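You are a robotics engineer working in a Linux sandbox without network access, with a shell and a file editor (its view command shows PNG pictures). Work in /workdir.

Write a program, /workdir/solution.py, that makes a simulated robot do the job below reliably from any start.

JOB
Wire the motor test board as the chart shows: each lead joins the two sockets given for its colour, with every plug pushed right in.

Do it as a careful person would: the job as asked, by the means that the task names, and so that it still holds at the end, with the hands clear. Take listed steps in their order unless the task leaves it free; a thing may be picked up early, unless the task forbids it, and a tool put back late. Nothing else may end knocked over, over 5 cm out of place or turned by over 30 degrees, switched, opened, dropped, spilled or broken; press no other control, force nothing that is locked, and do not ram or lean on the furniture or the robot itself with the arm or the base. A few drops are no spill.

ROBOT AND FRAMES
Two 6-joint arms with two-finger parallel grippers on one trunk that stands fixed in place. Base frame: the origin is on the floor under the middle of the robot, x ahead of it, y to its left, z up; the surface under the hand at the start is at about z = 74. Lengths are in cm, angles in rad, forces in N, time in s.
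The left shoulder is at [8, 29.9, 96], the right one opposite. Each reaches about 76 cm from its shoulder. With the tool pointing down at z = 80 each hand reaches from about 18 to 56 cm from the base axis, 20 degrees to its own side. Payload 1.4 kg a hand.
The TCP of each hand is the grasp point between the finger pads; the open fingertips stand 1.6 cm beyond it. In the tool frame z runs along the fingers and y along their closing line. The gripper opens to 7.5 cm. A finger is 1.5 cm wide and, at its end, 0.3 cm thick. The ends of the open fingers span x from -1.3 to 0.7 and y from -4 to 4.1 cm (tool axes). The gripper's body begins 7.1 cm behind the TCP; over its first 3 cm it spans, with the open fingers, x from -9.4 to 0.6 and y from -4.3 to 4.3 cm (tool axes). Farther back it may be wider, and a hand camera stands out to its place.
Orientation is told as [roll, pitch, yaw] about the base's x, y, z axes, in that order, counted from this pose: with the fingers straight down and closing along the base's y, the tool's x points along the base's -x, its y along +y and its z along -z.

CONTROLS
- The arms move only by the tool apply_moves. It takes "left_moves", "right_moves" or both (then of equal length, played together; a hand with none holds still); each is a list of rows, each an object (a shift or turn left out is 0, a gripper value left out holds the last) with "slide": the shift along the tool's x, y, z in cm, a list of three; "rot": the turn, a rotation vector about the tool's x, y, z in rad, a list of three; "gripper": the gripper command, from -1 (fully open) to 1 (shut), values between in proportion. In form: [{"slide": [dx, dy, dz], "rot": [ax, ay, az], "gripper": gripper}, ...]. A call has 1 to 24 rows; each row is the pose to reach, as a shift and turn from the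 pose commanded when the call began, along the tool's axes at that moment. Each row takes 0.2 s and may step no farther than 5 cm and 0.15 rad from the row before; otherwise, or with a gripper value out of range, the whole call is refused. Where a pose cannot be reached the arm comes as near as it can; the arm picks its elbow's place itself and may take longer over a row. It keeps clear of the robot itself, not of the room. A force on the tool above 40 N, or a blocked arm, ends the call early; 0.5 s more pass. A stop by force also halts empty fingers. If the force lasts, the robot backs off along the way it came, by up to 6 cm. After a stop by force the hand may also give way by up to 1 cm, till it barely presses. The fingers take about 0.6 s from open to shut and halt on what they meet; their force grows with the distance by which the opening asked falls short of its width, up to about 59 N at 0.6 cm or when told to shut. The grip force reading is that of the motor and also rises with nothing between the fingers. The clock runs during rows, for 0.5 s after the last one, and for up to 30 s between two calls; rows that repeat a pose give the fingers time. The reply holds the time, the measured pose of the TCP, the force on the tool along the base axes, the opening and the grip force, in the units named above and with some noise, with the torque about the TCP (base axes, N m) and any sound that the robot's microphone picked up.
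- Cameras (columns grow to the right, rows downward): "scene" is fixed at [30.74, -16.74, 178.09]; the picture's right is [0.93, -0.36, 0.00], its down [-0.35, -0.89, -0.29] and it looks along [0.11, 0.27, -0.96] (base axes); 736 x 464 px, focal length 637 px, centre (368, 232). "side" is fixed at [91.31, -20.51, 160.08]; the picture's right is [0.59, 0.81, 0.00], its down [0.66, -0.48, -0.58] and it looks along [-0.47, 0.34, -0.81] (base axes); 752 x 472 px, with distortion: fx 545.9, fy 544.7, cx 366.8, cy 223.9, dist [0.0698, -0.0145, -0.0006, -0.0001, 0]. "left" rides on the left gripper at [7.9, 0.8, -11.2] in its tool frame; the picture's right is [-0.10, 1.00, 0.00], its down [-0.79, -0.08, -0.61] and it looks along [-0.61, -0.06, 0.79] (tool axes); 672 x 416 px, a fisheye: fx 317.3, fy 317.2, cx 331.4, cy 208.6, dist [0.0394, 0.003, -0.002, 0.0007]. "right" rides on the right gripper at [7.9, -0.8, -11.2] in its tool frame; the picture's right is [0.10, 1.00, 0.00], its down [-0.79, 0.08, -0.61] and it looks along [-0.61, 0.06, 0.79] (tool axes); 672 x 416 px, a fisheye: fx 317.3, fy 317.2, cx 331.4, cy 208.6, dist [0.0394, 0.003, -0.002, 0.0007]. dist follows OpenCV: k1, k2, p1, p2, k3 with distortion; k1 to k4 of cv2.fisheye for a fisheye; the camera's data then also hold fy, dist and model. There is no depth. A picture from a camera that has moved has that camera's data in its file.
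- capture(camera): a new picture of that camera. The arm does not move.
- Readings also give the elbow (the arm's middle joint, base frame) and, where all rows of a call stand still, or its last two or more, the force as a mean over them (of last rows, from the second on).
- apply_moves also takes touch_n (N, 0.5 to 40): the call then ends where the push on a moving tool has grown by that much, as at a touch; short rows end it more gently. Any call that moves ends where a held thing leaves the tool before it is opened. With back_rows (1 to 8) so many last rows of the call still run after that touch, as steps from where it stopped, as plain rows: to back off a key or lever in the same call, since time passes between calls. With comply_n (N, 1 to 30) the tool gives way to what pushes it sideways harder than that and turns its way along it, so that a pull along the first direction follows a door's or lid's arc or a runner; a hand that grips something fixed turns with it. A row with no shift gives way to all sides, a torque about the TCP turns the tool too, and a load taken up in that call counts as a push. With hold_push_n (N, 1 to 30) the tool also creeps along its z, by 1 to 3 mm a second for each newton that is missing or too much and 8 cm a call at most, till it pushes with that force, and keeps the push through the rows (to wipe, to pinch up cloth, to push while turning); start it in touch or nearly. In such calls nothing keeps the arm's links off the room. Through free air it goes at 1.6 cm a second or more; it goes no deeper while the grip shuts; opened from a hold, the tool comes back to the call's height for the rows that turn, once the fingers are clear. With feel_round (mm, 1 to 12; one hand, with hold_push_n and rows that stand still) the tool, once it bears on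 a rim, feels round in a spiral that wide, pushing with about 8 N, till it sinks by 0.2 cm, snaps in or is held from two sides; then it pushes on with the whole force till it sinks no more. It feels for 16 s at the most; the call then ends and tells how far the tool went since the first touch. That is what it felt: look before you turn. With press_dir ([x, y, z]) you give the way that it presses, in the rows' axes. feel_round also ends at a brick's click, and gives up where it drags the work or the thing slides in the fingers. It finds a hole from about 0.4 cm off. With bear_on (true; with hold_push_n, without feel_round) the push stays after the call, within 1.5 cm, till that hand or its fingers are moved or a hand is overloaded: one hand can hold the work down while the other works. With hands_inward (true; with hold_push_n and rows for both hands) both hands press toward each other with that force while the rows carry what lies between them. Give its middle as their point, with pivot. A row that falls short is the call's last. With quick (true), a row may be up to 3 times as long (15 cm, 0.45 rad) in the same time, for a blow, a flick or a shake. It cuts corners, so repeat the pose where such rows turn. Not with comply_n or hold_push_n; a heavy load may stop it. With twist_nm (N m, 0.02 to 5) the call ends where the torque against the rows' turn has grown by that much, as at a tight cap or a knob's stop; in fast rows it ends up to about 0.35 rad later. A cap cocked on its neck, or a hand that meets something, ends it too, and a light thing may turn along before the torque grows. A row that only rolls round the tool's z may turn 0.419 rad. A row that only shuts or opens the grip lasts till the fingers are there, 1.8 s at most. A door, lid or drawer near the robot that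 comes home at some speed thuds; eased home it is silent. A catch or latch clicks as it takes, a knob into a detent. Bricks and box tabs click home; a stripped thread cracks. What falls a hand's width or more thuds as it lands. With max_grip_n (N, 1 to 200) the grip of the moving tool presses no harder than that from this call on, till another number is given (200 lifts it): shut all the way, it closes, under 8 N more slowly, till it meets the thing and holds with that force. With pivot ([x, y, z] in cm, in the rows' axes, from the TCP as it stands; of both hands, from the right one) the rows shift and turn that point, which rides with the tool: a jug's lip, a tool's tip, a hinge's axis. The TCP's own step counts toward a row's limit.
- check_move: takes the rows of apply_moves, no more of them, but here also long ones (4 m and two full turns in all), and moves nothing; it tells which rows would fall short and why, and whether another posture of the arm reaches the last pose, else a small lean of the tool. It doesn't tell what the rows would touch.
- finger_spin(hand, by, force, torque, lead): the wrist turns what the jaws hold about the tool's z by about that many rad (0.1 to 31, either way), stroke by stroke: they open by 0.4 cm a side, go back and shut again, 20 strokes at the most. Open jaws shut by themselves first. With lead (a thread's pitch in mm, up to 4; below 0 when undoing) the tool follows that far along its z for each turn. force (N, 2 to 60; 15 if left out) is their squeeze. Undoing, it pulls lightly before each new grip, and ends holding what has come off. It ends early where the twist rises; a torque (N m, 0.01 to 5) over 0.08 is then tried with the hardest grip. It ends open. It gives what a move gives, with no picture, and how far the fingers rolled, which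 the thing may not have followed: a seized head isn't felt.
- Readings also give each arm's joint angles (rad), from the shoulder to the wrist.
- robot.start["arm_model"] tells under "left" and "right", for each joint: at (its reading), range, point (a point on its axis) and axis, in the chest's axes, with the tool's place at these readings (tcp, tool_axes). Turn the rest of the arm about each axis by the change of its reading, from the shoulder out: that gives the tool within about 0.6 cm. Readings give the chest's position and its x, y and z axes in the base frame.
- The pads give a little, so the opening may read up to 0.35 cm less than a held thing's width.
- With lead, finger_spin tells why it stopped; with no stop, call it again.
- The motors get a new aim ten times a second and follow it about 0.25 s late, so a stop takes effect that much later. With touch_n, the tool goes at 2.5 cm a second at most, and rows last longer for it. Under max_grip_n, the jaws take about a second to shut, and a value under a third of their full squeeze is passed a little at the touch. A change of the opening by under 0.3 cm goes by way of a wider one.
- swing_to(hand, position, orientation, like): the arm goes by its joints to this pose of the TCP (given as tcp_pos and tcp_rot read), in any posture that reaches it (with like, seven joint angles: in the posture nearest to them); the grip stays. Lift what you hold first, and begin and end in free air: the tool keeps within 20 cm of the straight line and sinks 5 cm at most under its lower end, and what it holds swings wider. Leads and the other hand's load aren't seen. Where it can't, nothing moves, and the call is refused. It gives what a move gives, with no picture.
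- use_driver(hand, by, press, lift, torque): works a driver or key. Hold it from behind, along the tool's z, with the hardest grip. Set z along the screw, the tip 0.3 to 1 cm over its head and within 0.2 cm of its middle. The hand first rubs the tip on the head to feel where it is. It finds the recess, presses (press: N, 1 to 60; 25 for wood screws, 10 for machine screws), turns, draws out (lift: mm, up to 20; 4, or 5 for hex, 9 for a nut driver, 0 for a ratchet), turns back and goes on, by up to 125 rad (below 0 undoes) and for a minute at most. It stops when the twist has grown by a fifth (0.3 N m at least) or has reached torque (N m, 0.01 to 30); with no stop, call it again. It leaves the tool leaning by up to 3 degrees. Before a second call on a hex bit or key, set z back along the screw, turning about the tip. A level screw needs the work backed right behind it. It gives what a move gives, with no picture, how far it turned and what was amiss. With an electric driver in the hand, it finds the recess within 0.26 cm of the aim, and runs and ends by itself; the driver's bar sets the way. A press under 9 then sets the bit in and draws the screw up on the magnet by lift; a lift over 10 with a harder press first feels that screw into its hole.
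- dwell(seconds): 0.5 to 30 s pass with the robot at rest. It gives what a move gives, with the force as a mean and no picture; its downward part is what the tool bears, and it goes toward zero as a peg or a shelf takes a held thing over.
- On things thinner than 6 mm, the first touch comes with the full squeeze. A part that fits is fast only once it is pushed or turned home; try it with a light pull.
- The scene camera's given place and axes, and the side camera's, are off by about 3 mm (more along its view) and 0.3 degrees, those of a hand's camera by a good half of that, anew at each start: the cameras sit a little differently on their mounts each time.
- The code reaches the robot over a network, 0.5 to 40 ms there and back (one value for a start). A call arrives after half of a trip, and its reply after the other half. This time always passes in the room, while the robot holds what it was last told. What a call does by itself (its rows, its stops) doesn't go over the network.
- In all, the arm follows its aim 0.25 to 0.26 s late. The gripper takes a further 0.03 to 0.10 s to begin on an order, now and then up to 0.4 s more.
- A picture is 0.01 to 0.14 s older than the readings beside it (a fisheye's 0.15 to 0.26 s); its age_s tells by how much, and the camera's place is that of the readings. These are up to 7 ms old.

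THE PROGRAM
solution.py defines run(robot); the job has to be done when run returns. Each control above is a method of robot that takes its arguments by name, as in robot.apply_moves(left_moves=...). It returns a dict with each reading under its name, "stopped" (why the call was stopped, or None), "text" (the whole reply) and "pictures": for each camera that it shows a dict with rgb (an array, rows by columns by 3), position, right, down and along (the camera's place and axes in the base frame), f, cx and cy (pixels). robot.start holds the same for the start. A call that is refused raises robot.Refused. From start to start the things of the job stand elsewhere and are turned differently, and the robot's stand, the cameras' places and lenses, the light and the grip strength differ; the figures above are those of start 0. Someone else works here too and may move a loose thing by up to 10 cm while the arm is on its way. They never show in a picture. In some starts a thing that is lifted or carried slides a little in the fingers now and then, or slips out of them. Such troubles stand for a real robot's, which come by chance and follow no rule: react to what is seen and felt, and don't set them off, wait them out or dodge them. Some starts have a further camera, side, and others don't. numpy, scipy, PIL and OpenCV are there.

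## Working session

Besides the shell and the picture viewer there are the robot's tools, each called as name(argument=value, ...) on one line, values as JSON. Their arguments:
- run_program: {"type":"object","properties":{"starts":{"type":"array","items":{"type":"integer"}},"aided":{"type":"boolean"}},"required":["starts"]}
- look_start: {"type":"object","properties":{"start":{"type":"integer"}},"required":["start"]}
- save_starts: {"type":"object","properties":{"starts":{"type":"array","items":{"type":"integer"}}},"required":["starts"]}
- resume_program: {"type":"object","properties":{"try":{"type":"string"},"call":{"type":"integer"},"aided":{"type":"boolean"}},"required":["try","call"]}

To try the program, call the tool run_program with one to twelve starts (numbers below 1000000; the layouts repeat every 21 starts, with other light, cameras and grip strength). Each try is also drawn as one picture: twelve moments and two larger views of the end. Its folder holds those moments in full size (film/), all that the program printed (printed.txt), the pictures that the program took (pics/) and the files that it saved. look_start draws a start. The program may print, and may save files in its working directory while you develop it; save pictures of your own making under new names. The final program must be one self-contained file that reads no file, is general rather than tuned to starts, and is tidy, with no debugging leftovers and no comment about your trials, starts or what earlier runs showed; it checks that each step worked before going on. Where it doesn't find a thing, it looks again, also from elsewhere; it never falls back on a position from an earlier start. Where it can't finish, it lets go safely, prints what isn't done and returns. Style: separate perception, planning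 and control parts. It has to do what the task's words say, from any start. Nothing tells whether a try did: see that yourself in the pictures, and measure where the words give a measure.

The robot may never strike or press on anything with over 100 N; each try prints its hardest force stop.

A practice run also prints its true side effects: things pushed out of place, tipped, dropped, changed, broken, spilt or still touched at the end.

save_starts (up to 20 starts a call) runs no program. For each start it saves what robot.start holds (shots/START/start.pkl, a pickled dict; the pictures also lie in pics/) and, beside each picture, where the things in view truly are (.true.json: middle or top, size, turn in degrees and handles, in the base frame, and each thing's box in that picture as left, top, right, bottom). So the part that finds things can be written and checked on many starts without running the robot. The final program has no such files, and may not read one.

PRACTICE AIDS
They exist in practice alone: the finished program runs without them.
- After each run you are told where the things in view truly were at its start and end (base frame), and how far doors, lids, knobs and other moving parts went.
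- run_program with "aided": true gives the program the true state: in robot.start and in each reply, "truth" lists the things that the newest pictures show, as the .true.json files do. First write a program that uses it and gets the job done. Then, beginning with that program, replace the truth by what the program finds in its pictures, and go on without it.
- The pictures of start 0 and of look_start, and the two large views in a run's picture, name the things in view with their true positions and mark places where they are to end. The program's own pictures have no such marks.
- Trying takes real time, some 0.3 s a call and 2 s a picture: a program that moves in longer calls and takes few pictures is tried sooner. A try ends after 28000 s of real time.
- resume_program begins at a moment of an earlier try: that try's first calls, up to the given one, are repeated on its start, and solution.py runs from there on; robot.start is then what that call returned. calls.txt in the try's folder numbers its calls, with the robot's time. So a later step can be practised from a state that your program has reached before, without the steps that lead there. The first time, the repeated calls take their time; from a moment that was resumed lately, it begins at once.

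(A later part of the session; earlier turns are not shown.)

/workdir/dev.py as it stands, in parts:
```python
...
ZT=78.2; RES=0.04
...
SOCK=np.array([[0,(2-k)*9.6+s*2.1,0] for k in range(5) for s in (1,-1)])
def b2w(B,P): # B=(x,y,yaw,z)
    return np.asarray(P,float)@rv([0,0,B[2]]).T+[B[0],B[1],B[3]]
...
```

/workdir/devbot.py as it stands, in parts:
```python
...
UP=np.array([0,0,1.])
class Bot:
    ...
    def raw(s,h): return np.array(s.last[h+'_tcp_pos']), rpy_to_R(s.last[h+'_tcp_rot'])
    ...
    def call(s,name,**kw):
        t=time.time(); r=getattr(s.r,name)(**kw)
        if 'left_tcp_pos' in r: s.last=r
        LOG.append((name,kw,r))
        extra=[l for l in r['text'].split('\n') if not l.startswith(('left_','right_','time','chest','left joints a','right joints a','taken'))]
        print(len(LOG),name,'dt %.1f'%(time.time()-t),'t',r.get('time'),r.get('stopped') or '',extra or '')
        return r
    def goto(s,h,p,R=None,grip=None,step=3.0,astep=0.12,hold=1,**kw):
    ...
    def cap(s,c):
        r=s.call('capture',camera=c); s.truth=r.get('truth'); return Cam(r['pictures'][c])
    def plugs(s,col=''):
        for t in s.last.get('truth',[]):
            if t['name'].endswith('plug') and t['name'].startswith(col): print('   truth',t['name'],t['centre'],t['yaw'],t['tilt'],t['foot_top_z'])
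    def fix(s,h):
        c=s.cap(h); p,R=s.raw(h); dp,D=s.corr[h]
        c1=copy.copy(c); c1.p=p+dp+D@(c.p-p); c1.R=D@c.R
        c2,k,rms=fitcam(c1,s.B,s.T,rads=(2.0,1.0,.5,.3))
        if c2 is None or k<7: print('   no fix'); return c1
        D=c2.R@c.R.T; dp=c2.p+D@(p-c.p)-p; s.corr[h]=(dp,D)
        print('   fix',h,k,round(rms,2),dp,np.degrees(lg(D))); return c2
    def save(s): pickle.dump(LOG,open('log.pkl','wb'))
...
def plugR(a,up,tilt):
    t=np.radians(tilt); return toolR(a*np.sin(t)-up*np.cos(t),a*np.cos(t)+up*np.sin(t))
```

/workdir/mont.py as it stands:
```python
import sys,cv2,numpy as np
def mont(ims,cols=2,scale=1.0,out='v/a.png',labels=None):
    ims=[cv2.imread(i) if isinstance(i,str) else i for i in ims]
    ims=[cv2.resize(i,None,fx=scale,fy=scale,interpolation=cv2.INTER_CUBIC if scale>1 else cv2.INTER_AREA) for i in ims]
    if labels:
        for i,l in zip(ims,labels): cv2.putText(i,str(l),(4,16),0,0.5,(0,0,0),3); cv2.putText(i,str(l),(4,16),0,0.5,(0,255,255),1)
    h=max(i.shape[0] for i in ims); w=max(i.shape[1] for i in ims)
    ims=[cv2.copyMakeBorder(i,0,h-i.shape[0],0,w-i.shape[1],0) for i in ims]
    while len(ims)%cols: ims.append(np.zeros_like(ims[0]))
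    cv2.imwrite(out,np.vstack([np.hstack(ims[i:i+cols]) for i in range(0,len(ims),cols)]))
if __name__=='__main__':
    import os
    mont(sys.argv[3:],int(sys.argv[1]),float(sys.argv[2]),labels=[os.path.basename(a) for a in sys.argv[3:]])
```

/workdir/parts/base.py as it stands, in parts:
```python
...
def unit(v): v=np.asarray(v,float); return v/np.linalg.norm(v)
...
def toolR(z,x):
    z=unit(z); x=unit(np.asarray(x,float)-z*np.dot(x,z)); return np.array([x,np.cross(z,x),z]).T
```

run_program(starts=[0], aided=true)

```text
start 0: the program crashed; ended at 0 s after 0 calls; force stops 0; side effects: none; picture: runs/005_start0/film.png
truly, at the start (base frame, cm): blue test lead middle [30.0, 13.4, 74.3]; blue plug middle [31.4, 32.3, 74.6], turned -92.0 degrees; blue plug middle [28.5, -5.6, 74.6], turned -152.0 degrees; red test lead middle [33.9, 7.3, 74.3]; red plug middle [33.6, 26.2, 74.6], turned -66.0 degrees; red plug middle [32.8, -11.7, 74.6], turned -111.0 degrees; black test lead middle [37.7, 16.9, 74.3]; black plug middle [35.5, 35.8, 74.6], turned -68.0 degrees; black plug middle [39.0, -2.0, 74.6], turned -84.0 degrees; yellow test lead middle [40.7, 6.6, 74.3]; yellow plug middle [41.3, 25.6, 74.6], turned -89.0 degrees; yellow plug middle [39.7, -12.4, 74.6], turned -101.0 degrees; green test lead middle [45.6, 3.8, 74.3]; green plug middle [45.5, 22.8, 74.6], turned -62.0 degrees; green plug middle [45.4, -15.2, 74.6], turned -92.0 degrees; brown mailer left front ear middle [32.3, -35.9, 74.1], turned to -0.0 degrees (shut 90.0, open 0.0)
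truly, at the end (base frame, cm): blue test lead middle [30.0, 13.4, 74.3]; blue plug middle [31.4, 32.3, 74.6], turned -92.0 degrees; blue plug middle [28.5, -5.6, 74.6], turned -152.0 degrees; red test lead middle [33.9, 7.3, 74.3]; red plug middle [33.6, 26.2, 74.6], turned -66.0 degrees; red plug middle [32.8, -11.7, 74.6], turned -111.0 degrees; black test lead middle [37.7, 16.9, 74.3]; black plug middle [35.5, 35.8, 74.6], turned -68.0 degrees; black plug middle [39.0, -2.0, 74.6], turned -84.0 degrees; yellow test lead middle [40.7, 6.6, 74.3]; yellow plug middle [41.3, 25.6, 74.6], turned -89.0 degrees; yellow plug middle [39.7, -12.4, 74.6], turned -101.0 degrees; green test lead middle [45.6, 3.8, 74.3]; green plug middle [45.5, 22.8, 74.6], turned -62.0 degrees; green plug middle [45.4, -15.2, 74.6], turned -92.0 degrees; brown mailer left front ear middle [32.3, -35.9, 74.1], turned to -0.0 degrees (shut 90.0, open 0.0)
truly, parts that move: brown mailer left front ear turns from 90 (shut) to 0 (open) degrees: -0 at the start, -0 to -0 on the way, -0 at the end
Traceback (most recent call last):
  File "solution.py", line 2, in <module>
    from devbot import *
  File "/workdir/devbot.py", line 2, in <module>
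    from dev import *
  File "/workdir/dev.py", line 1, in <module>
    exec(open('parts/base.py').read())
         ~~~~^^^^^^^^^^^^^^^^^
FileNotFoundError: [Errno 2] No such file or directory: 'parts/base.py'
```

```bash
cd /workdir; sed -i "s#open('parts/base.py')#open('/workdir/parts/base.py')#" dev.py
```

```text
(no output)
```

run_program(starts=[0], aided=true)

```text
start 0: the program ran to its end; ended at 22 s after 18 calls; force stops 0; side effects: rig green lead a is still touched; picture: runs/006_start0/film.png
truly, at the start (base frame, cm): blue test lead middle [30.0, 13.4, 74.3]; blue plug middle [31.4, 32.3, 74.6], turned -92.0 degrees; blue plug middle [28.5, -5.6, 74.6], turned -152.0 degrees; red test lead middle [33.9, 7.3, 74.3]; red plug middle [33.6, 26.2, 74.6], turned -66.0 degrees; red plug middle [32.8, -11.7, 74.6], turned -111.0 degrees; black test lead middle [37.7, 16.9, 74.3]; black plug middle [35.5, 35.8, 74.6], turned -68.0 degrees; black plug middle [39.0, -2.0, 74.6], turned -84.0 degrees; yellow test lead middle [40.7, 6.6, 74.3]; yellow plug middle [41.3, 25.6, 74.6], turned -89.0 degrees; yellow plug middle [39.7, -12.4, 74.6], turned -101.0 degrees; green test lead middle [45.6, 3.8, 74.3]; green plug middle [45.5, 22.8, 74.6], turned -62.0 degrees; green plug middle [45.4, -15.2, 74.6], turned -92.0 degrees; brown mailer left front ear middle [32.3, -35.9, 74.1], turned to -0.0 degrees (shut 90.0, open 0.0)
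truly, at the end (base frame, cm): blue test lead middle [30.0, 13.4, 74.3]; blue plug middle [31.4, 32.3, 74.6], turned -92.0 degrees; blue plug middle [28.5, -5.6, 74.6], turned -152.0 degrees; red test lead middle [33.9, 7.3, 74.3]; red plug middle [33.6, 26.2, 74.6], turned -66.0 degrees; red plug middle [32.8, -11.7, 74.6], turned -111.0 degrees; black test lead middle [37.7, 16.9, 74.3]; black plug middle [35.5, 35.8, 74.6], turned -68.0 degrees; black plug middle [39.0, -2.0, 74.6], turned -84.0 degrees; yellow test lead middle [40.7, 6.6, 74.3]; yellow plug middle [41.3, 25.6, 74.6], turned -89.0 degrees; yellow plug middle [39.7, -12.4, 74.6], turned -101.0 degrees; green test lead middle [53.6, 1.0, 83.3]; green plug middle [54.5, 9.8, 84.7], turned -180.0 degrees; green plug middle [46.4, -10.8, 74.6], turned 67.0 degrees; toggle switch middle [60.5, 11.5, 79.3], turned to -18.0 degrees (shut -18.0, open 18.0)
truly, parts that move: brown mailer left front ear turns from 90 (shut) to 0 (open) degrees: -0 at the start, -0 to -0 on the way, -0 at the end; brown mailer left inner wall turns from 90 (shut) to 0 (open) degrees: 0 at the start, 0 to 0 on the way, 0 at the end; toggle switch turns from -18 (shut) to 18 (open) degrees: -18 at the start, -18 to -18 on the way, -18 at the end
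1 apply_moves dt 1.6 t 2.6  
   at [ 34.94 -14.99  91.8 ] err [-0.06  0.01 -0.2 ] [0.286 0.    0.115] F [-1.5, -0.2, -1.1] open 7.48 q [0.422, 0.377, 0.0, 1.621, 1.14, 1.566, 0.421]
2 apply_moves dt 1.9 t 6.1  
   at [45.36 21.73 83.54] err [-0.14 -0.07 -0.16] [0.023 0.    0.275] F [1.4, 0.1, -0.4] open 2.96 q [0.478, 0.911, 0.0, 1.278, 1.216, 2.03, -1.026]
3 capture dt 1.8 t None  
   fix left 16 0.1 [ 0.289 -0.157 -0.08 ] [-0.355 -0.783 -1.684]
4 apply_moves dt 1.1 t 8.2  
   at [45.389 21.893 77.9  ] err [-0.111  0.093  0.2  ] [ 0.067  0.208 -0.317] F [-0.5, 0.1, 1.2] open 2.96 q [0.471, 1.026, 0.0, 1.302, 1.1, 2.025, -1.014]
5 capture dt 1.3 t None  
   fix left 15 0.1 [ 0.285 -0.282 -0.073] [-0.454 -0.841 -2.028]
6 apply_moves dt 1.1 t 10.4  
   at [45.605 21.868 75.967] err [0.105 0.068 0.267] [ 0.022  0.202 -0.231] F [-1.3, 0.4, 1.5] open 2.96 q [0.466, 1.082, 0.0, 1.279, 1.07, 2.025, -1.011]
7 capture dt 1.4 t None  
   fix left 13 0.14 [ 0.285 -0.233 -0.066] [-0.443 -0.812 -1.974]
8 capture dt 1.5 t None  
9 apply_moves dt 1.5 t 12.8  
   open 1.09 58.6
10 capture dt 1.4 t None  
   truth green plug [45.5, 22.8, 74.6] 179.0 90 [74.0, 75.2]
   truth green plug [45.4, -15.2, 74.6] -91.0 90 [74.0, 75.2]
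11 apply_moves dt 2.3 t 14.2  
   at [45.795 21.447 83.394] err [ 0.295 -0.353 -0.306] [ 0.082 -0.013  0.196] F [-0.1, 0.5, -0.8] open 1.09 q [0.473, 0.955, 0.0, 1.208, 1.272, 2.023, -0.997]
12 capture dt 1.3 t None  
   truth green plug [45.7, 22.4, 82.1] -159.0 90 [81.5, 82.7]
   truth green plug [45.4, -14.4, 74.6] -106.0 90 [74.0, 75.2]
tip [2.654 0.    2.803]
13 apply_moves dt 7.7 t 18.5  
   at [47.495 15.547 86.864] err [ 0.095  0.147 -0.036] [-0.043  0.12  -0.08 ] F [-0.4, 0.3, 0.5] open 1.09 q [0.466, 0.267, 0.0, 2.342, -0.44, 1.997, 0.267]
14 capture dt 1.8 t None  
   fix left 29 0.16 [-0.119  0.233  0.717] [ 1.712 -1.615 -1.099]
   truth green plug [48.1, 15.9, 86.5] -179.0 2 [83.8, 89.2]
   truth green plug [46.5, -10.8, 75.0] 42.0 73 [73.5, 76.4]
15 apply_moves dt 3.9 t 20.9  
   at [53.461  9.943 85.887] err [ 0.061  0.543 -0.013] [ 0.227 -0.283  0.267] F [-2.9, 0.7, 0.0] open 1.09 q [0.517, 0.557, 0.0, 1.972, -0.346, 2.012, 0.323]
16 capture dt 1.2 t None  
   fix left 30 0.19 [-0.117  0.247  0.632] [ 1.775 -1.652 -1.095]
   truth green plug [54.5, 9.8, 84.7] -180.0 1 [82.0, 87.4]
   truth green plug [46.4, -10.8, 74.6] 67.0 90 [74.0, 75.2]
17 capture dt 1.8 t None  
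18 capture dt 0.6 t None
```

```bash
cd /workdir; cat > lastpics.py <<'E'
import sys,glob,os
from mont import mont
d=sorted(glob.glob('runs/*'),key=os.path.getmtime)[-1] if sys.argv[1]=='-' else glob.glob(f'runs/{sys.argv[1]}*')[0]
f=[x for x in sorted(glob.glob(d+'/pics/*.png')) if not os.path.basename(x).startswith('000')]
print(d,[os.path.basename(x) for x in f])
sel=eval('f['+sys.argv[2]+']') if ':' in sys.argv[2] else [f[int(i)] for i in sys.argv[2].split(',')]
mont(sel,int(sys.argv[3]),float(sys.argv[4]),labels=[os.path.basename(a) for a in sel])
E
python3 lastpics.py - 3,4,5,7,8,9 2 1.1
```

```text
runs/006_start0 ['004_left.png', '006_left.png', '008_left.png', '009_side.png', '012_left.png', '014_left.png', '017_left.png', '019_left.png', '020_side.png', '021_scene.png']
```

View /workdir/v/a.png

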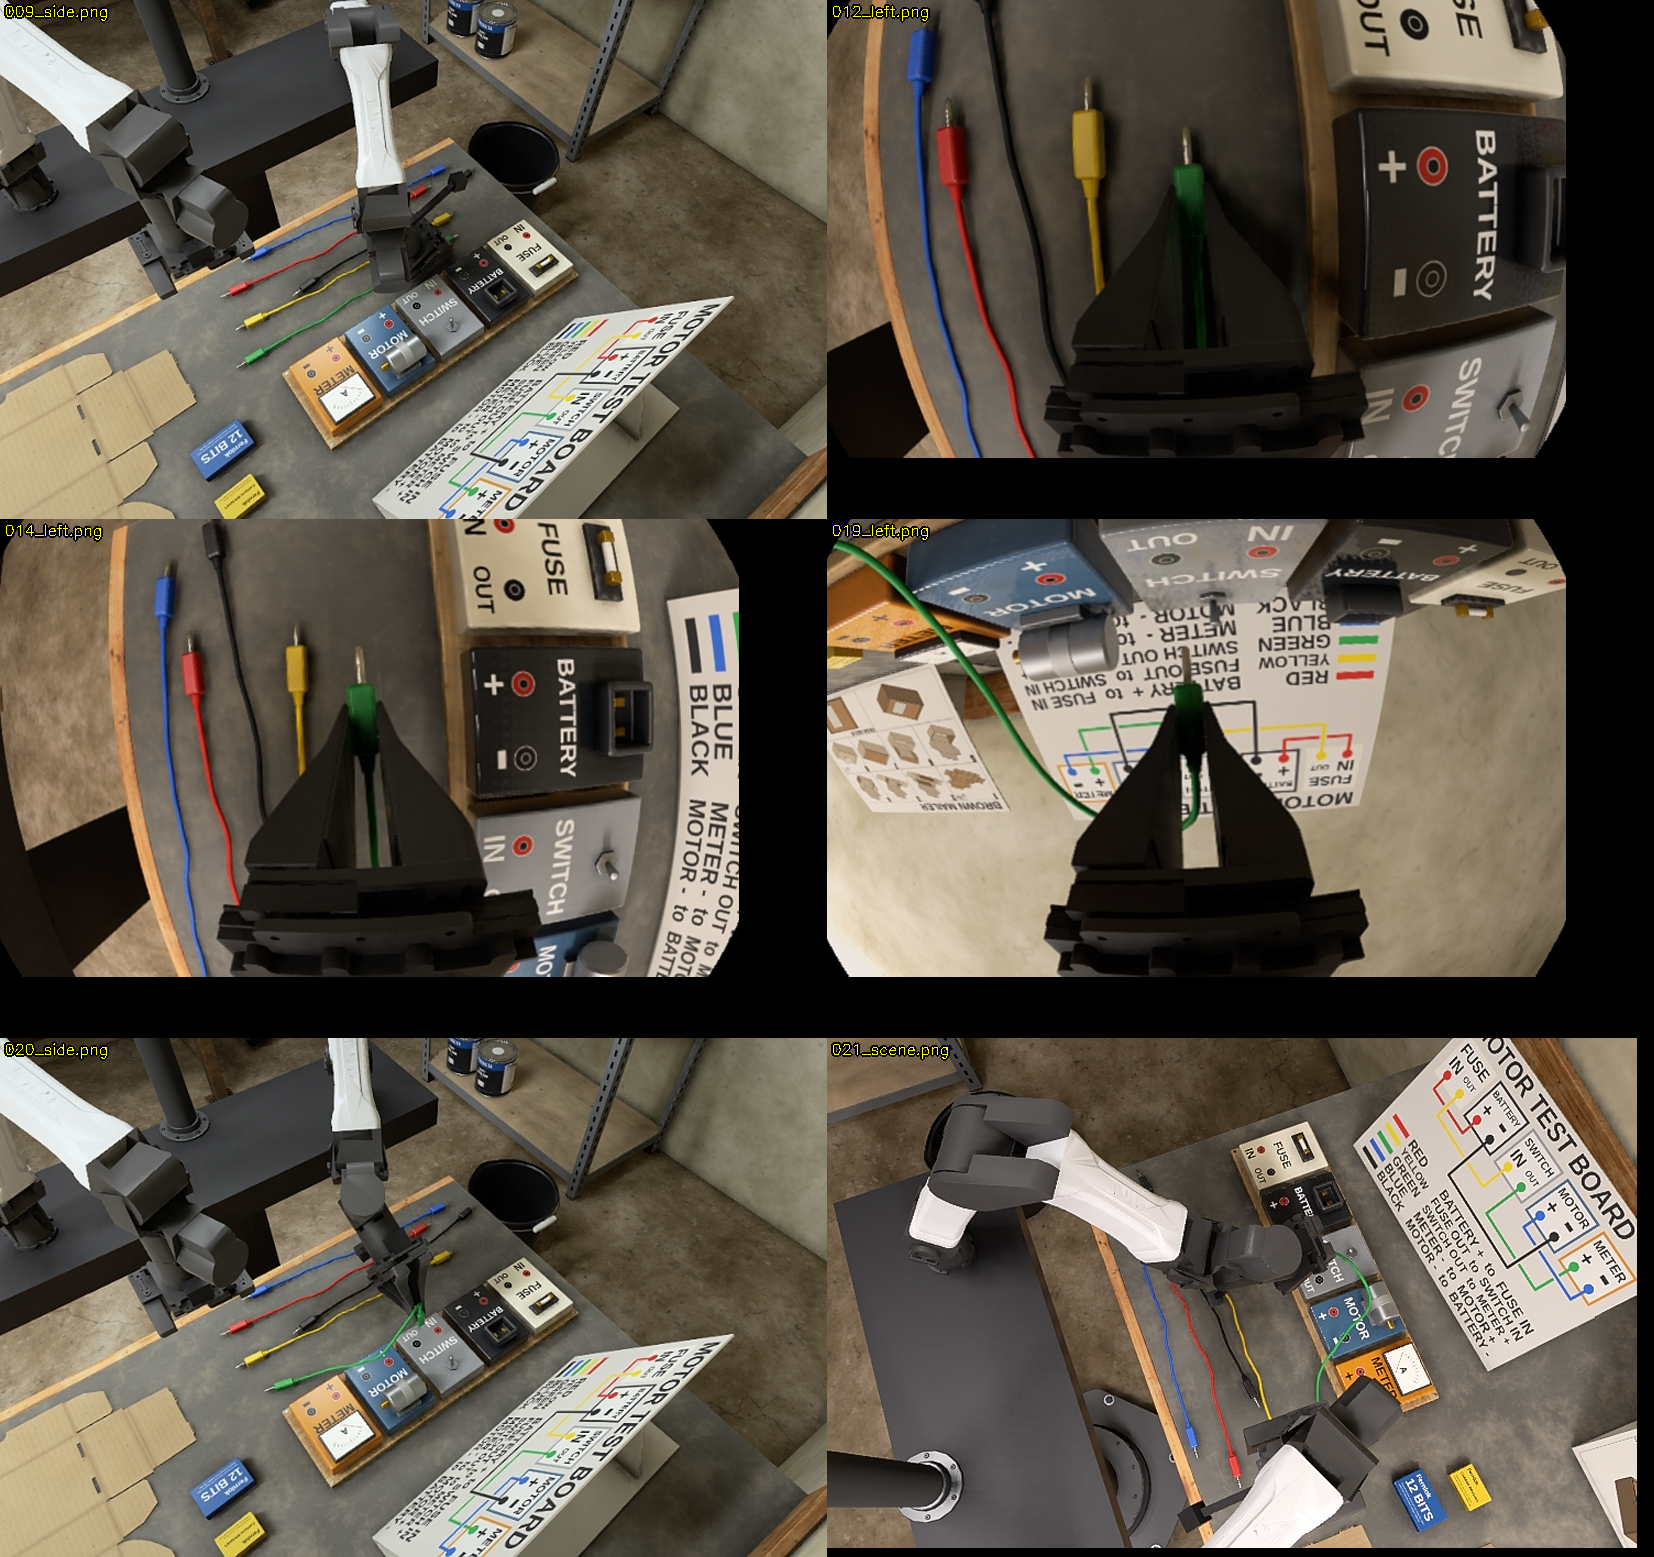

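```bash
cd /workdir; cat >> devbot.py <<'E'
CAMP=np.array([7.9,0,-11.2])
def lookpose(cam,target,above=12):
    d=unit(target-cam); y=unit(np.cross(UP,d)); pitch=np.arcsin(-d[2])
    f=np.cross(y,UP); t=np.radians(52.3+above)-pitch
    R=toolR(f*np.sin(t)-UP*np.cos(t),-f*np.cos(t)-UP*np.sin(t))
    return cam-R@CAMP,R
E
cat > solution.py <<'E'
import sys; sys.path.insert(0,'/workdir')
from devbot import *
def run(robot):
    b=Bot(robot,np.array([54.5,11.5,0,ZT]))
    try:
        b.fix('left')
        f=np.array([1.,0,0]); Ri=plugR(-UP,-f,30); tip=np.array([2.654,0,2.803])
        s=b2w(b.B,SOCK[5])
        b.goto('right',*lookpose(s+[-4,-24,14],s)); b.fix('right')
        b.goto('left',s+1.5*UP-Ri@tip,Ri); b.fix('left'); b.plugs('green')
        b.goto('left',s+0.5*UP-Ri@tip,Ri); b.cap('left'); b.cap('right'); b.plugs('green')
        d=list(map(float,Ri.T@-UP))
        r=b.call('apply_moves',left_moves=[{}]*4,hold_push_n=20,press_dir=d,feel_round=5); print(r['text']); b.plugs('green')
        b.cap('left'); b.cap('right'); b.plugs('green')
    finally: b.save()
E
```

```text
(no output)
```

resume_program(try="006_start0", call=15, aided=true)

```text
start 0: the program ran to its end; ended at 47 s after 11 calls; force stops 0; side effects: rig green lead a is still touched; picture: runs/007_start0/film.png
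truly, at the start (base frame, cm): blue test lead middle [30.0, 13.4, 74.3]; blue plug middle [31.4, 32.3, 74.6], turned -92.0 degrees; blue plug middle [28.5, -5.6, 74.6], turned -152.0 degrees; red test lead middle [33.9, 7.3, 74.3]; red plug middle [33.6, 26.2, 74.6], turned -66.0 degrees; red plug middle [32.8, -11.7, 74.6], turned -111.0 degrees; black test lead middle [37.7, 16.9, 74.3]; black plug middle [35.5, 35.8, 74.6], turned -68.0 degrees; black plug middle [39.0, -2.0, 74.6], turned -84.0 degrees; yellow test lead middle [40.7, 6.6, 74.3]; yellow plug middle [41.3, 25.6, 74.6], turned -89.0 degrees; yellow plug middle [39.7, -12.4, 74.6], turned -101.0 degrees; green test lead middle [45.6, 3.8, 74.3]; green plug middle [45.5, 22.8, 74.6], turned -62.0 degrees; green plug middle [45.4, -15.2, 74.6], turned -92.0 degrees; brown mailer left front ear middle [32.3, -35.9, 74.1], turned to -0.0 degrees (shut 90.0, open 0.0)
truly, at the end (base frame, cm): blue test lead middle [30.0, 13.4, 74.3]; blue plug middle [31.4, 32.3, 74.6], turned -92.0 degrees; blue plug middle [28.5, -5.6, 74.6], turned -152.0 degrees; red test lead middle [33.9, 7.3, 74.3]; red plug middle [33.6, 26.2, 74.6], turned -66.0 degrees; red plug middle [32.8, -11.7, 74.6], turned -111.0 degrees; black test lead middle [37.7, 16.9, 74.3]; black plug middle [35.5, 35.8, 74.6], turned -68.0 degrees; black plug middle [39.0, -2.0, 74.6], turned -84.0 degrees; yellow test lead middle [40.7, 6.6, 74.3]; yellow plug middle [41.3, 25.6, 74.6], turned -89.0 degrees; yellow plug middle [39.7, -12.4, 74.6], turned -101.0 degrees; green test lead middle [54.2, 0.3, 81.6]; green plug middle [55.5, 8.9, 80.6], turned 179.0 degrees; green plug middle [45.6, -11.4, 74.6], turned 13.0 degrees; toggle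 switch middle [60.5, 11.5, 79.3], turned to -18.0 degrees (shut -18.0, open 18.0)
truly, parts that move: brown mailer left front ear turns from 90 (shut) to 0 (open) degrees: -0 at the start, -0 to -0 on the way, -0 at the end; brown mailer left inner wall turns from 90 (shut) to 0 (open) degrees: 0 at the start, 0 to 0 on the way, 0 at the end; toggle switch turns from -18 (shut) to 18 (open) degrees: -18 at the start, -18 to -18 on the way, -18 at the end
1 capture dt 1.7 t None  
   fix left 30 0.19 [-0.104  0.248  0.622] [ 1.782 -1.61  -1.09 ]
2 apply_moves dt 3.8 t 25.3  
   at [52.61 -1.78 87.43] err [-0.002  0.15   0.012] [-0.312 -0.092 -0.019] F [-2.1, 0.0, -0.4] open 7.48 q [0.461, 0.918, 0.0, 0.951, 0.89, 1.101, -0.852]
3 capture dt 1.6 t None  
   fix right 20 0.23 [-0.172 -0.175 -0.098] [-0.064  2.531 -1.416]
4 apply_moves dt 2.5 t 27.1  
   at [53.296  9.078 83.482] err [-0.103 -0.322  0.083] [0.066 0.229 0.173] F [-0.8, 1.5, 0.2] open 1.11 q [0.534, 0.623, 0.0, 1.967, -0.394, 2.021, 0.339]
5 capture dt 1.4 t None  
   fix left 23 0.26 [-0.069  0.318  0.629] [ 1.751 -1.562 -1.109]
   truth green plug [54.3, 9.0, 82.4] -180.0 1 [79.7, 85.1]
   truth green plug [45.6, -11.4, 74.6] 36.0 90 [74.0, 75.2]
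6 apply_moves dt 2.6 t 28.9  
   at [53.441  9.378 82.449] err [ 0.042 -0.022  0.049] [-0.142 -0.119 -0.319] F [1.8, -1.3, -1.1] open 1.11 q [0.527, 0.651, 0.0, 1.983, -0.449, 2.011, 0.33]
7 capture dt 1.3 t None  
8 capture dt 1.1 t None  
   truth green plug [54.3, 9.0, 81.3] 180.0 0 [78.6, 84.0]
   truth green plug [45.6, -11.4, 74.6] 34.0 90 [74.0, 75.2]
9 apply_moves dt 26.0 t 46.9  ['the left tool went since the first touch: [0.49, 0.22, -0.17]']
time: 46.9
left_tcp_pos: [54.59, 9.32, 80.56]
left_tcp_rot: [-0.312, -1.12, 0.274]
left_force: [-6.4, -1.4, 12.8]
left_mean force: [-2.33, 0.41, 8.72]
left_wrist_torque: [-0.11, 0.0, -0.08]
left_opening: 1.11
left_gripper_force: 59.0
left_joint angles: [0.496, 0.728, 0.0, 2.066, -0.759, 1.955, 0.333]
left_elbow: [23.25, 20.76, 115.96]
right_tcp_pos: [52.64, -1.79, 87.42]
right_tcp_rot: [-0.003, -0.595, 1.405]
right_force: [-0.2, 0.0, -0.5]
right_mean force: [-1.34, -0.39, -0.02]
right_wrist_torque: [0.05, 0.02, -0.02]
right_opening: 7.48
right_gripper_force: 0.1
right_joint angles: [0.461, 0.92, 0.0, 0.951, 0.892, 1.101, -0.852]
right_elbow: [26.56, -19.81, 112.17]
left joints allow a turn about the tool's z of: [2.443, -1.745]
the left tool went since the first touch: [0.49, 0.22, -0.17]
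chest position: [-0.03, -0.01, 95.98]
chest axes: [[1.0, 0.0, 0.0003], [0.0, 1.0, 0.0001], [-0.0003, -0.0001, 1.0]]
   truth green plug [55.5, 8.9, 80.6] 179.0 9 [77.8, 83.4]
   truth green plug [45.6, -11.4, 74.6] 13.0 90 [74.0, 75.2]
10 capture dt 1.6 t None  
11 capture dt 0.9 t None  
   truth green plug [55.5, 8.9, 80.6] 179.0 9 [77.8, 83.4]
   truth green plug [45.6, -11.4, 74.6] 13.0 90 [74.0, 75.2]
```

```bash
cd /workdir; python3 lastpics.py - -4: 2 1.2
```

```text
runs/007_start0 ['020_left.png', '023_right.png', '025_left.png', '027_left.png', '028_right.png', '031_left.png', '032_right.png']
```

View /workdir/v/a.png

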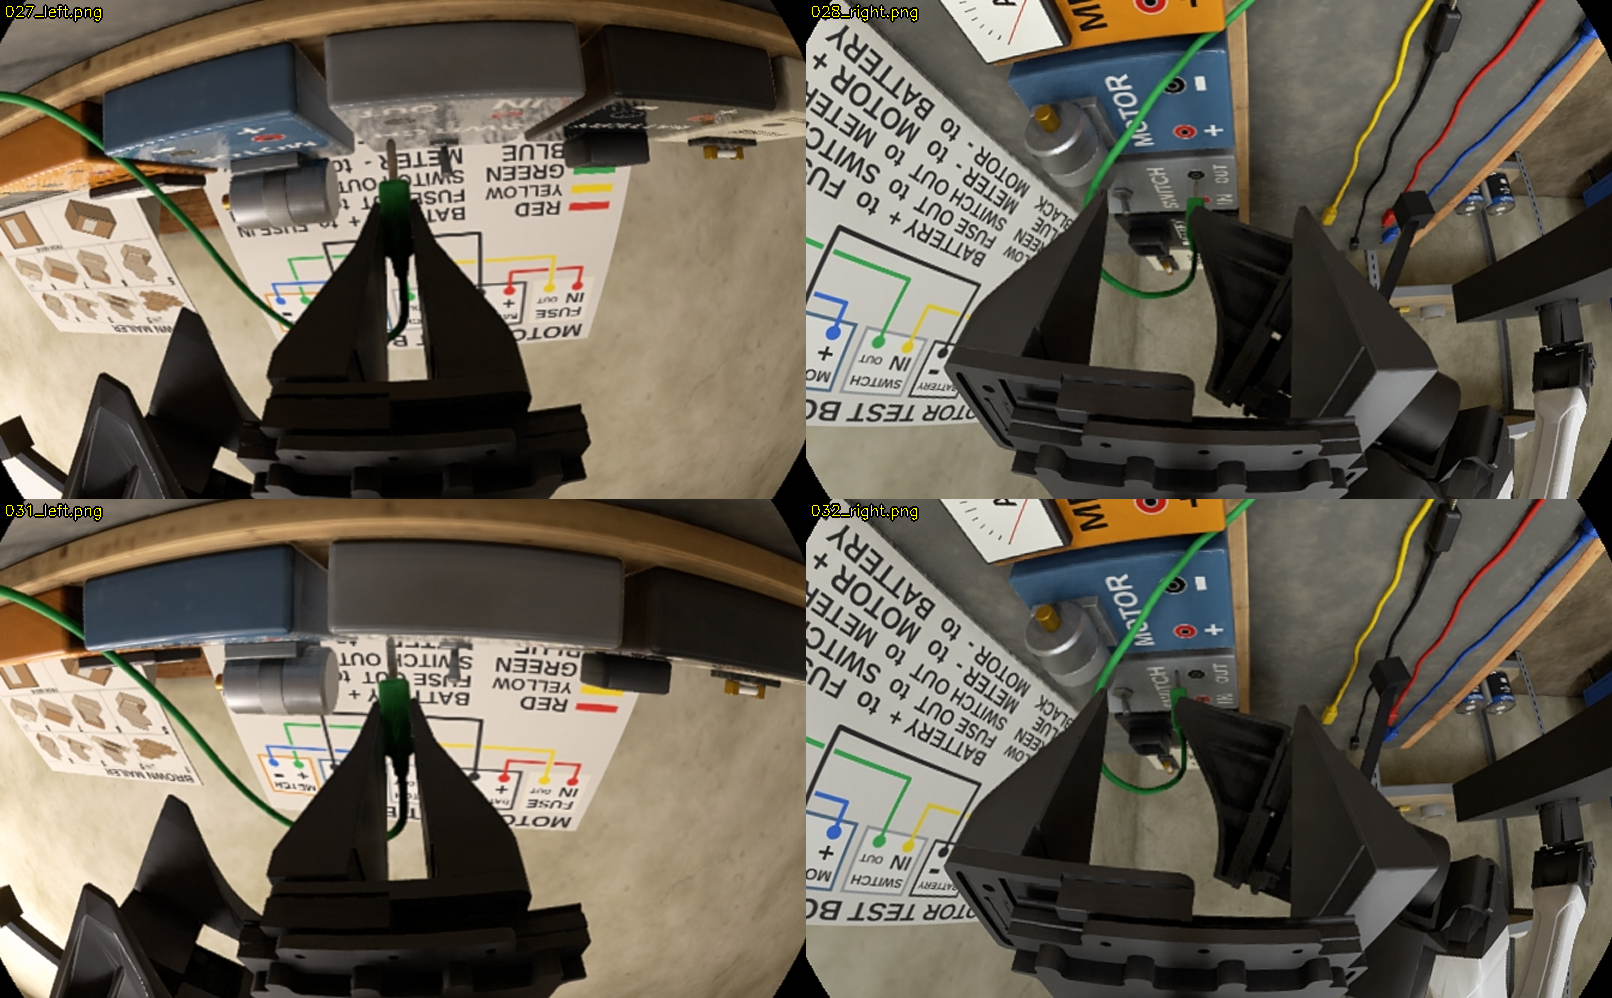

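```bash
cd /workdir; cat > solution.py <<'E'
import sys; sys.path.insert(0,'/workdir')
from devbot import *
def run(robot):
    b=Bot(robot,np.array([54.5,11.5,0,ZT]))
    try:
        b.fix('left')
        f=np.array([1.,0,0]); Ri=plugR(-UP,-f,30); tip=np.array([2.654,0,2.803])
        s=b2w(b.B,SOCK[5])+[-0.5,2,0]
        b.goto('left',s+0.5*UP-Ri@tip,Ri); b.plugs('green')
        pc,Rc=b.raw('left'); k=b.kin['left']; out=[]
        steps=[[0,0,-.5]]*7+[[0,.4,0]]*2+[[0,-.4,0]]*4+[[0,.4,0]]*2+[[0,0,.5]]*7+[[0,.1,0]]*6+[[0,-.1,0]]*12+[[.1,0,0]]*6+[[-.1,0,0]]*10
        for d in steps:
            r=b.call('apply_moves',left_moves=[dict(slide=list(map(float,Rc.T@d)))]*3); pc=pc+d
            q=np.array(r['left_joint angles']); qc,_=k.ik(pc,Rc,q)
            p,R,pts,axs=k.fk(q,True); F=np.array(r['left_mean force']); M=np.array(r['left_wrist_torque'])
            tau=np.cross(axs,(p-pts)/100)@F+axs@M
            t=[t for t in r['truth'] if t['name']=='green plug'][0]
            print('   ',pc,r['left_tcp_pos'],t['centre'],t['tilt'],'F',F,'dq',(qc-q)[k.J],'tau',tau)
    finally: b.save()
E
```

```text
(no output)
```

resume_program(try="006_start0", call=15, aided=true)

```text
start 0: the program ran to its end; ended at 85 s after 58 calls; force stops 0; side effects: rig green lead a is still touched; picture: runs/008_start0/film.png
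truly, at the start (base frame, cm): blue test lead middle [30.0, 13.4, 74.3]; blue plug middle [31.4, 32.3, 74.6], turned -92.0 degrees; blue plug middle [28.5, -5.6, 74.6], turned -152.0 degrees; red test lead middle [33.9, 7.3, 74.3]; red plug middle [33.6, 26.2, 74.6], turned -66.0 degrees; red plug middle [32.8, -11.7, 74.6], turned -111.0 degrees; black test lead middle [37.7, 16.9, 74.3]; black plug middle [35.5, 35.8, 74.6], turned -68.0 degrees; black plug middle [39.0, -2.0, 74.6], turned -84.0 degrees; yellow test lead middle [40.7, 6.6, 74.3]; yellow plug middle [41.3, 25.6, 74.6], turned -89.0 degrees; yellow plug middle [39.7, -12.4, 74.6], turned -101.0 degrees; green test lead middle [45.6, 3.8, 74.3]; green plug middle [45.5, 22.8, 74.6], turned -62.0 degrees; green plug middle [45.4, -15.2, 74.6], turned -92.0 degrees; brown mailer left front ear middle [32.3, -35.9, 74.1], turned to -0.0 degrees (shut 90.0, open 0.0)
truly, at the end (base frame, cm): blue test lead middle [30.0, 13.4, 74.3]; blue plug middle [31.4, 32.3, 74.6], turned -92.0 degrees; blue plug middle [28.5, -5.6, 74.6], turned -152.0 degrees; red test lead middle [33.9, 7.3, 74.3]; red plug middle [33.6, 26.2, 74.6], turned -66.0 degrees; red plug middle [32.8, -11.7, 74.6], turned -111.0 degrees; black test lead middle [37.7, 16.9, 74.3]; black plug middle [35.5, 35.8, 74.6], turned -68.0 degrees; black plug middle [39.0, -2.0, 74.6], turned -84.0 degrees; yellow test lead middle [40.7, 6.6, 74.3]; yellow plug middle [41.3, 25.6, 74.6], turned -89.0 degrees; yellow plug middle [39.7, -12.4, 74.6], turned -101.0 degrees; green test lead middle [53.7, 0.8, 81.8]; green plug middle [53.5, 10.4, 81.3], turned 180.0 degrees; green plug middle [45.6, -11.6, 74.6], turned 18.0 degrees; toggle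 switch middle [60.5, 11.5, 79.3], turned to -18.0 degrees (shut -18.0, open 18.0)
truly, parts that move: brown mailer left front ear turns from 90 (shut) to 0 (open) degrees: -0 at the start, -0 to -0 on the way, -0 at the end; toggle switch turns from -18 (shut) to 18 (open) degrees: -18 at the start, -18 to -18 on the way, -18 at the end
54.3, 10.1, 81.5] 1 F [-1.72  0.64  0.85] dq [ 0.004  0.003  0.003 -0.003  0.009  0.007] tau [ 0.037 -0.171  0.348  0.156  0.083 -0.046]
48 apply_moves dt 1.4 t 74.2  
    [53.49 10.12 81.8 ] [53.64, 10.07, 81.94] [54.5, 10.0, 81.5] 1 F [-2.18  0.71  0.81] dq [ 0.003  0.002  0.005 -0.003  0.008  0.006] tau [ 0.086 -0.073  0.532  0.254  0.046 -0.001]
49 apply_moves dt 1.6 t 75.3  
    [53.39 10.12 81.8 ] [53.52, 10.15, 81.84] [54.4, 10.1, 81.4] 1 F [ 0.55 -0.45 -0.23] dq [ 0.004 -0.     0.004 -0.003  0.009  0.007] tau [ 0.135  0.028 -0.157 -0.066 -0.082 -0.004]
50 apply_moves dt 0.8 t 76.4  
    [53.29 10.12 81.8 ] [53.52, 10.15, 81.84] [54.4, 10.1, 81.4] 1 F [ 0.61 -0.54  0.08] dq [ 0.005 -0.003  0.008 -0.005  0.01   0.008] tau [ 0.126 -0.115 -0.271 -0.11  -0.039 -0.004]
51 apply_moves dt 1.2 t 77.5  
    [53.19 10.12 81.8 ] [53.35, 10.22, 81.7] [54.2, 10.2, 81.2] 1 F [ 1.32 -0.37 -0.73] dq [ 0.007 -0.005  0.007 -0.004  0.011  0.008] tau [-0.066  0.164 -0.234 -0.108 -0.03  -0.019]
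52 apply_moves dt 1.3 t 78.7  
    [53.09 10.12 81.8 ] [53.13, 10.19, 81.65] [54.0, 10.3, 81.1] 1 F [ 1.45 -0.72 -0.78] dq [ 0.004 -0.004  0.003 -0.005  0.012  0.009] tau [ 0.031  0.174 -0.292 -0.119 -0.066  0.026]
53 apply_moves dt 1.1 t 79.8  
    [52.99 10.12 81.8 ] [53.05, 10.25, 81.7] [53.9, 10.3, 81.2] 1 F [ 1.29 -0.88 -1.11] dq [ 0.005 -0.003  0.004 -0.004  0.013  0.01 ] tau [ 0.159  0.322 -0.183 -0.078 -0.15   0.064]
54 apply_moves dt 1.6 t 80.9  
    [52.89 10.12 81.8 ] [52.96, 10.17, 81.72] [53.9, 10.3, 81.2] 1 F [ 0.93 -0.56 -1.  ] dq [ 0.004 -0.002  0.004 -0.006  0.014  0.011] tau [ 0.108  0.364 -0.023  0.013 -0.102 -0.017]
55 apply_moves dt 1.0 t 82.0  
    [52.79 10.12 81.8 ] [52.86, 10.14, 81.75] [53.8, 10.3, 81.2] 1 F [ 1.57 -0.66 -0.97] dq [ 0.005 -0.002  0.005 -0.008  0.013  0.009] tau [ 0.008  0.228 -0.284 -0.128 -0.1    0.041]
56 apply_moves dt 1.0 t 83.1  
    [52.69 10.12 81.8 ] [52.77, 10.19, 81.74] [53.7, 10.3, 81.2] 1 F [ 1.41 -0.72 -0.74] dq [ 0.006 -0.     0.006 -0.009  0.014  0.01 ] tau [ 0.078  0.138 -0.316 -0.142 -0.111  0.03 ]
57 apply_moves dt 1.2 t 84.2  
    [52.59 10.12 81.8 ] [52.65, 10.15, 81.82] [53.6, 10.3, 81.3] 1 F [ 1.92 -0.68 -1.57] dq [ 0.005  0.     0.003 -0.009  0.014  0.011] tau [-0.013  0.477 -0.195 -0.079 -0.124 -0.006]
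58 apply_moves dt 1.0 t 85.3  
    [52.49 10.12 81.8 ] [52.58, 10.24, 81.82] [53.5, 10.4, 81.3] 1 F [ 1.3  -0.56 -1.27] dq [ 0.006  0.002  0.004 -0.009  0.015  0.012] tau [ 0.044  0.424 -0.073 -0.02  -0.105 -0.014]
```

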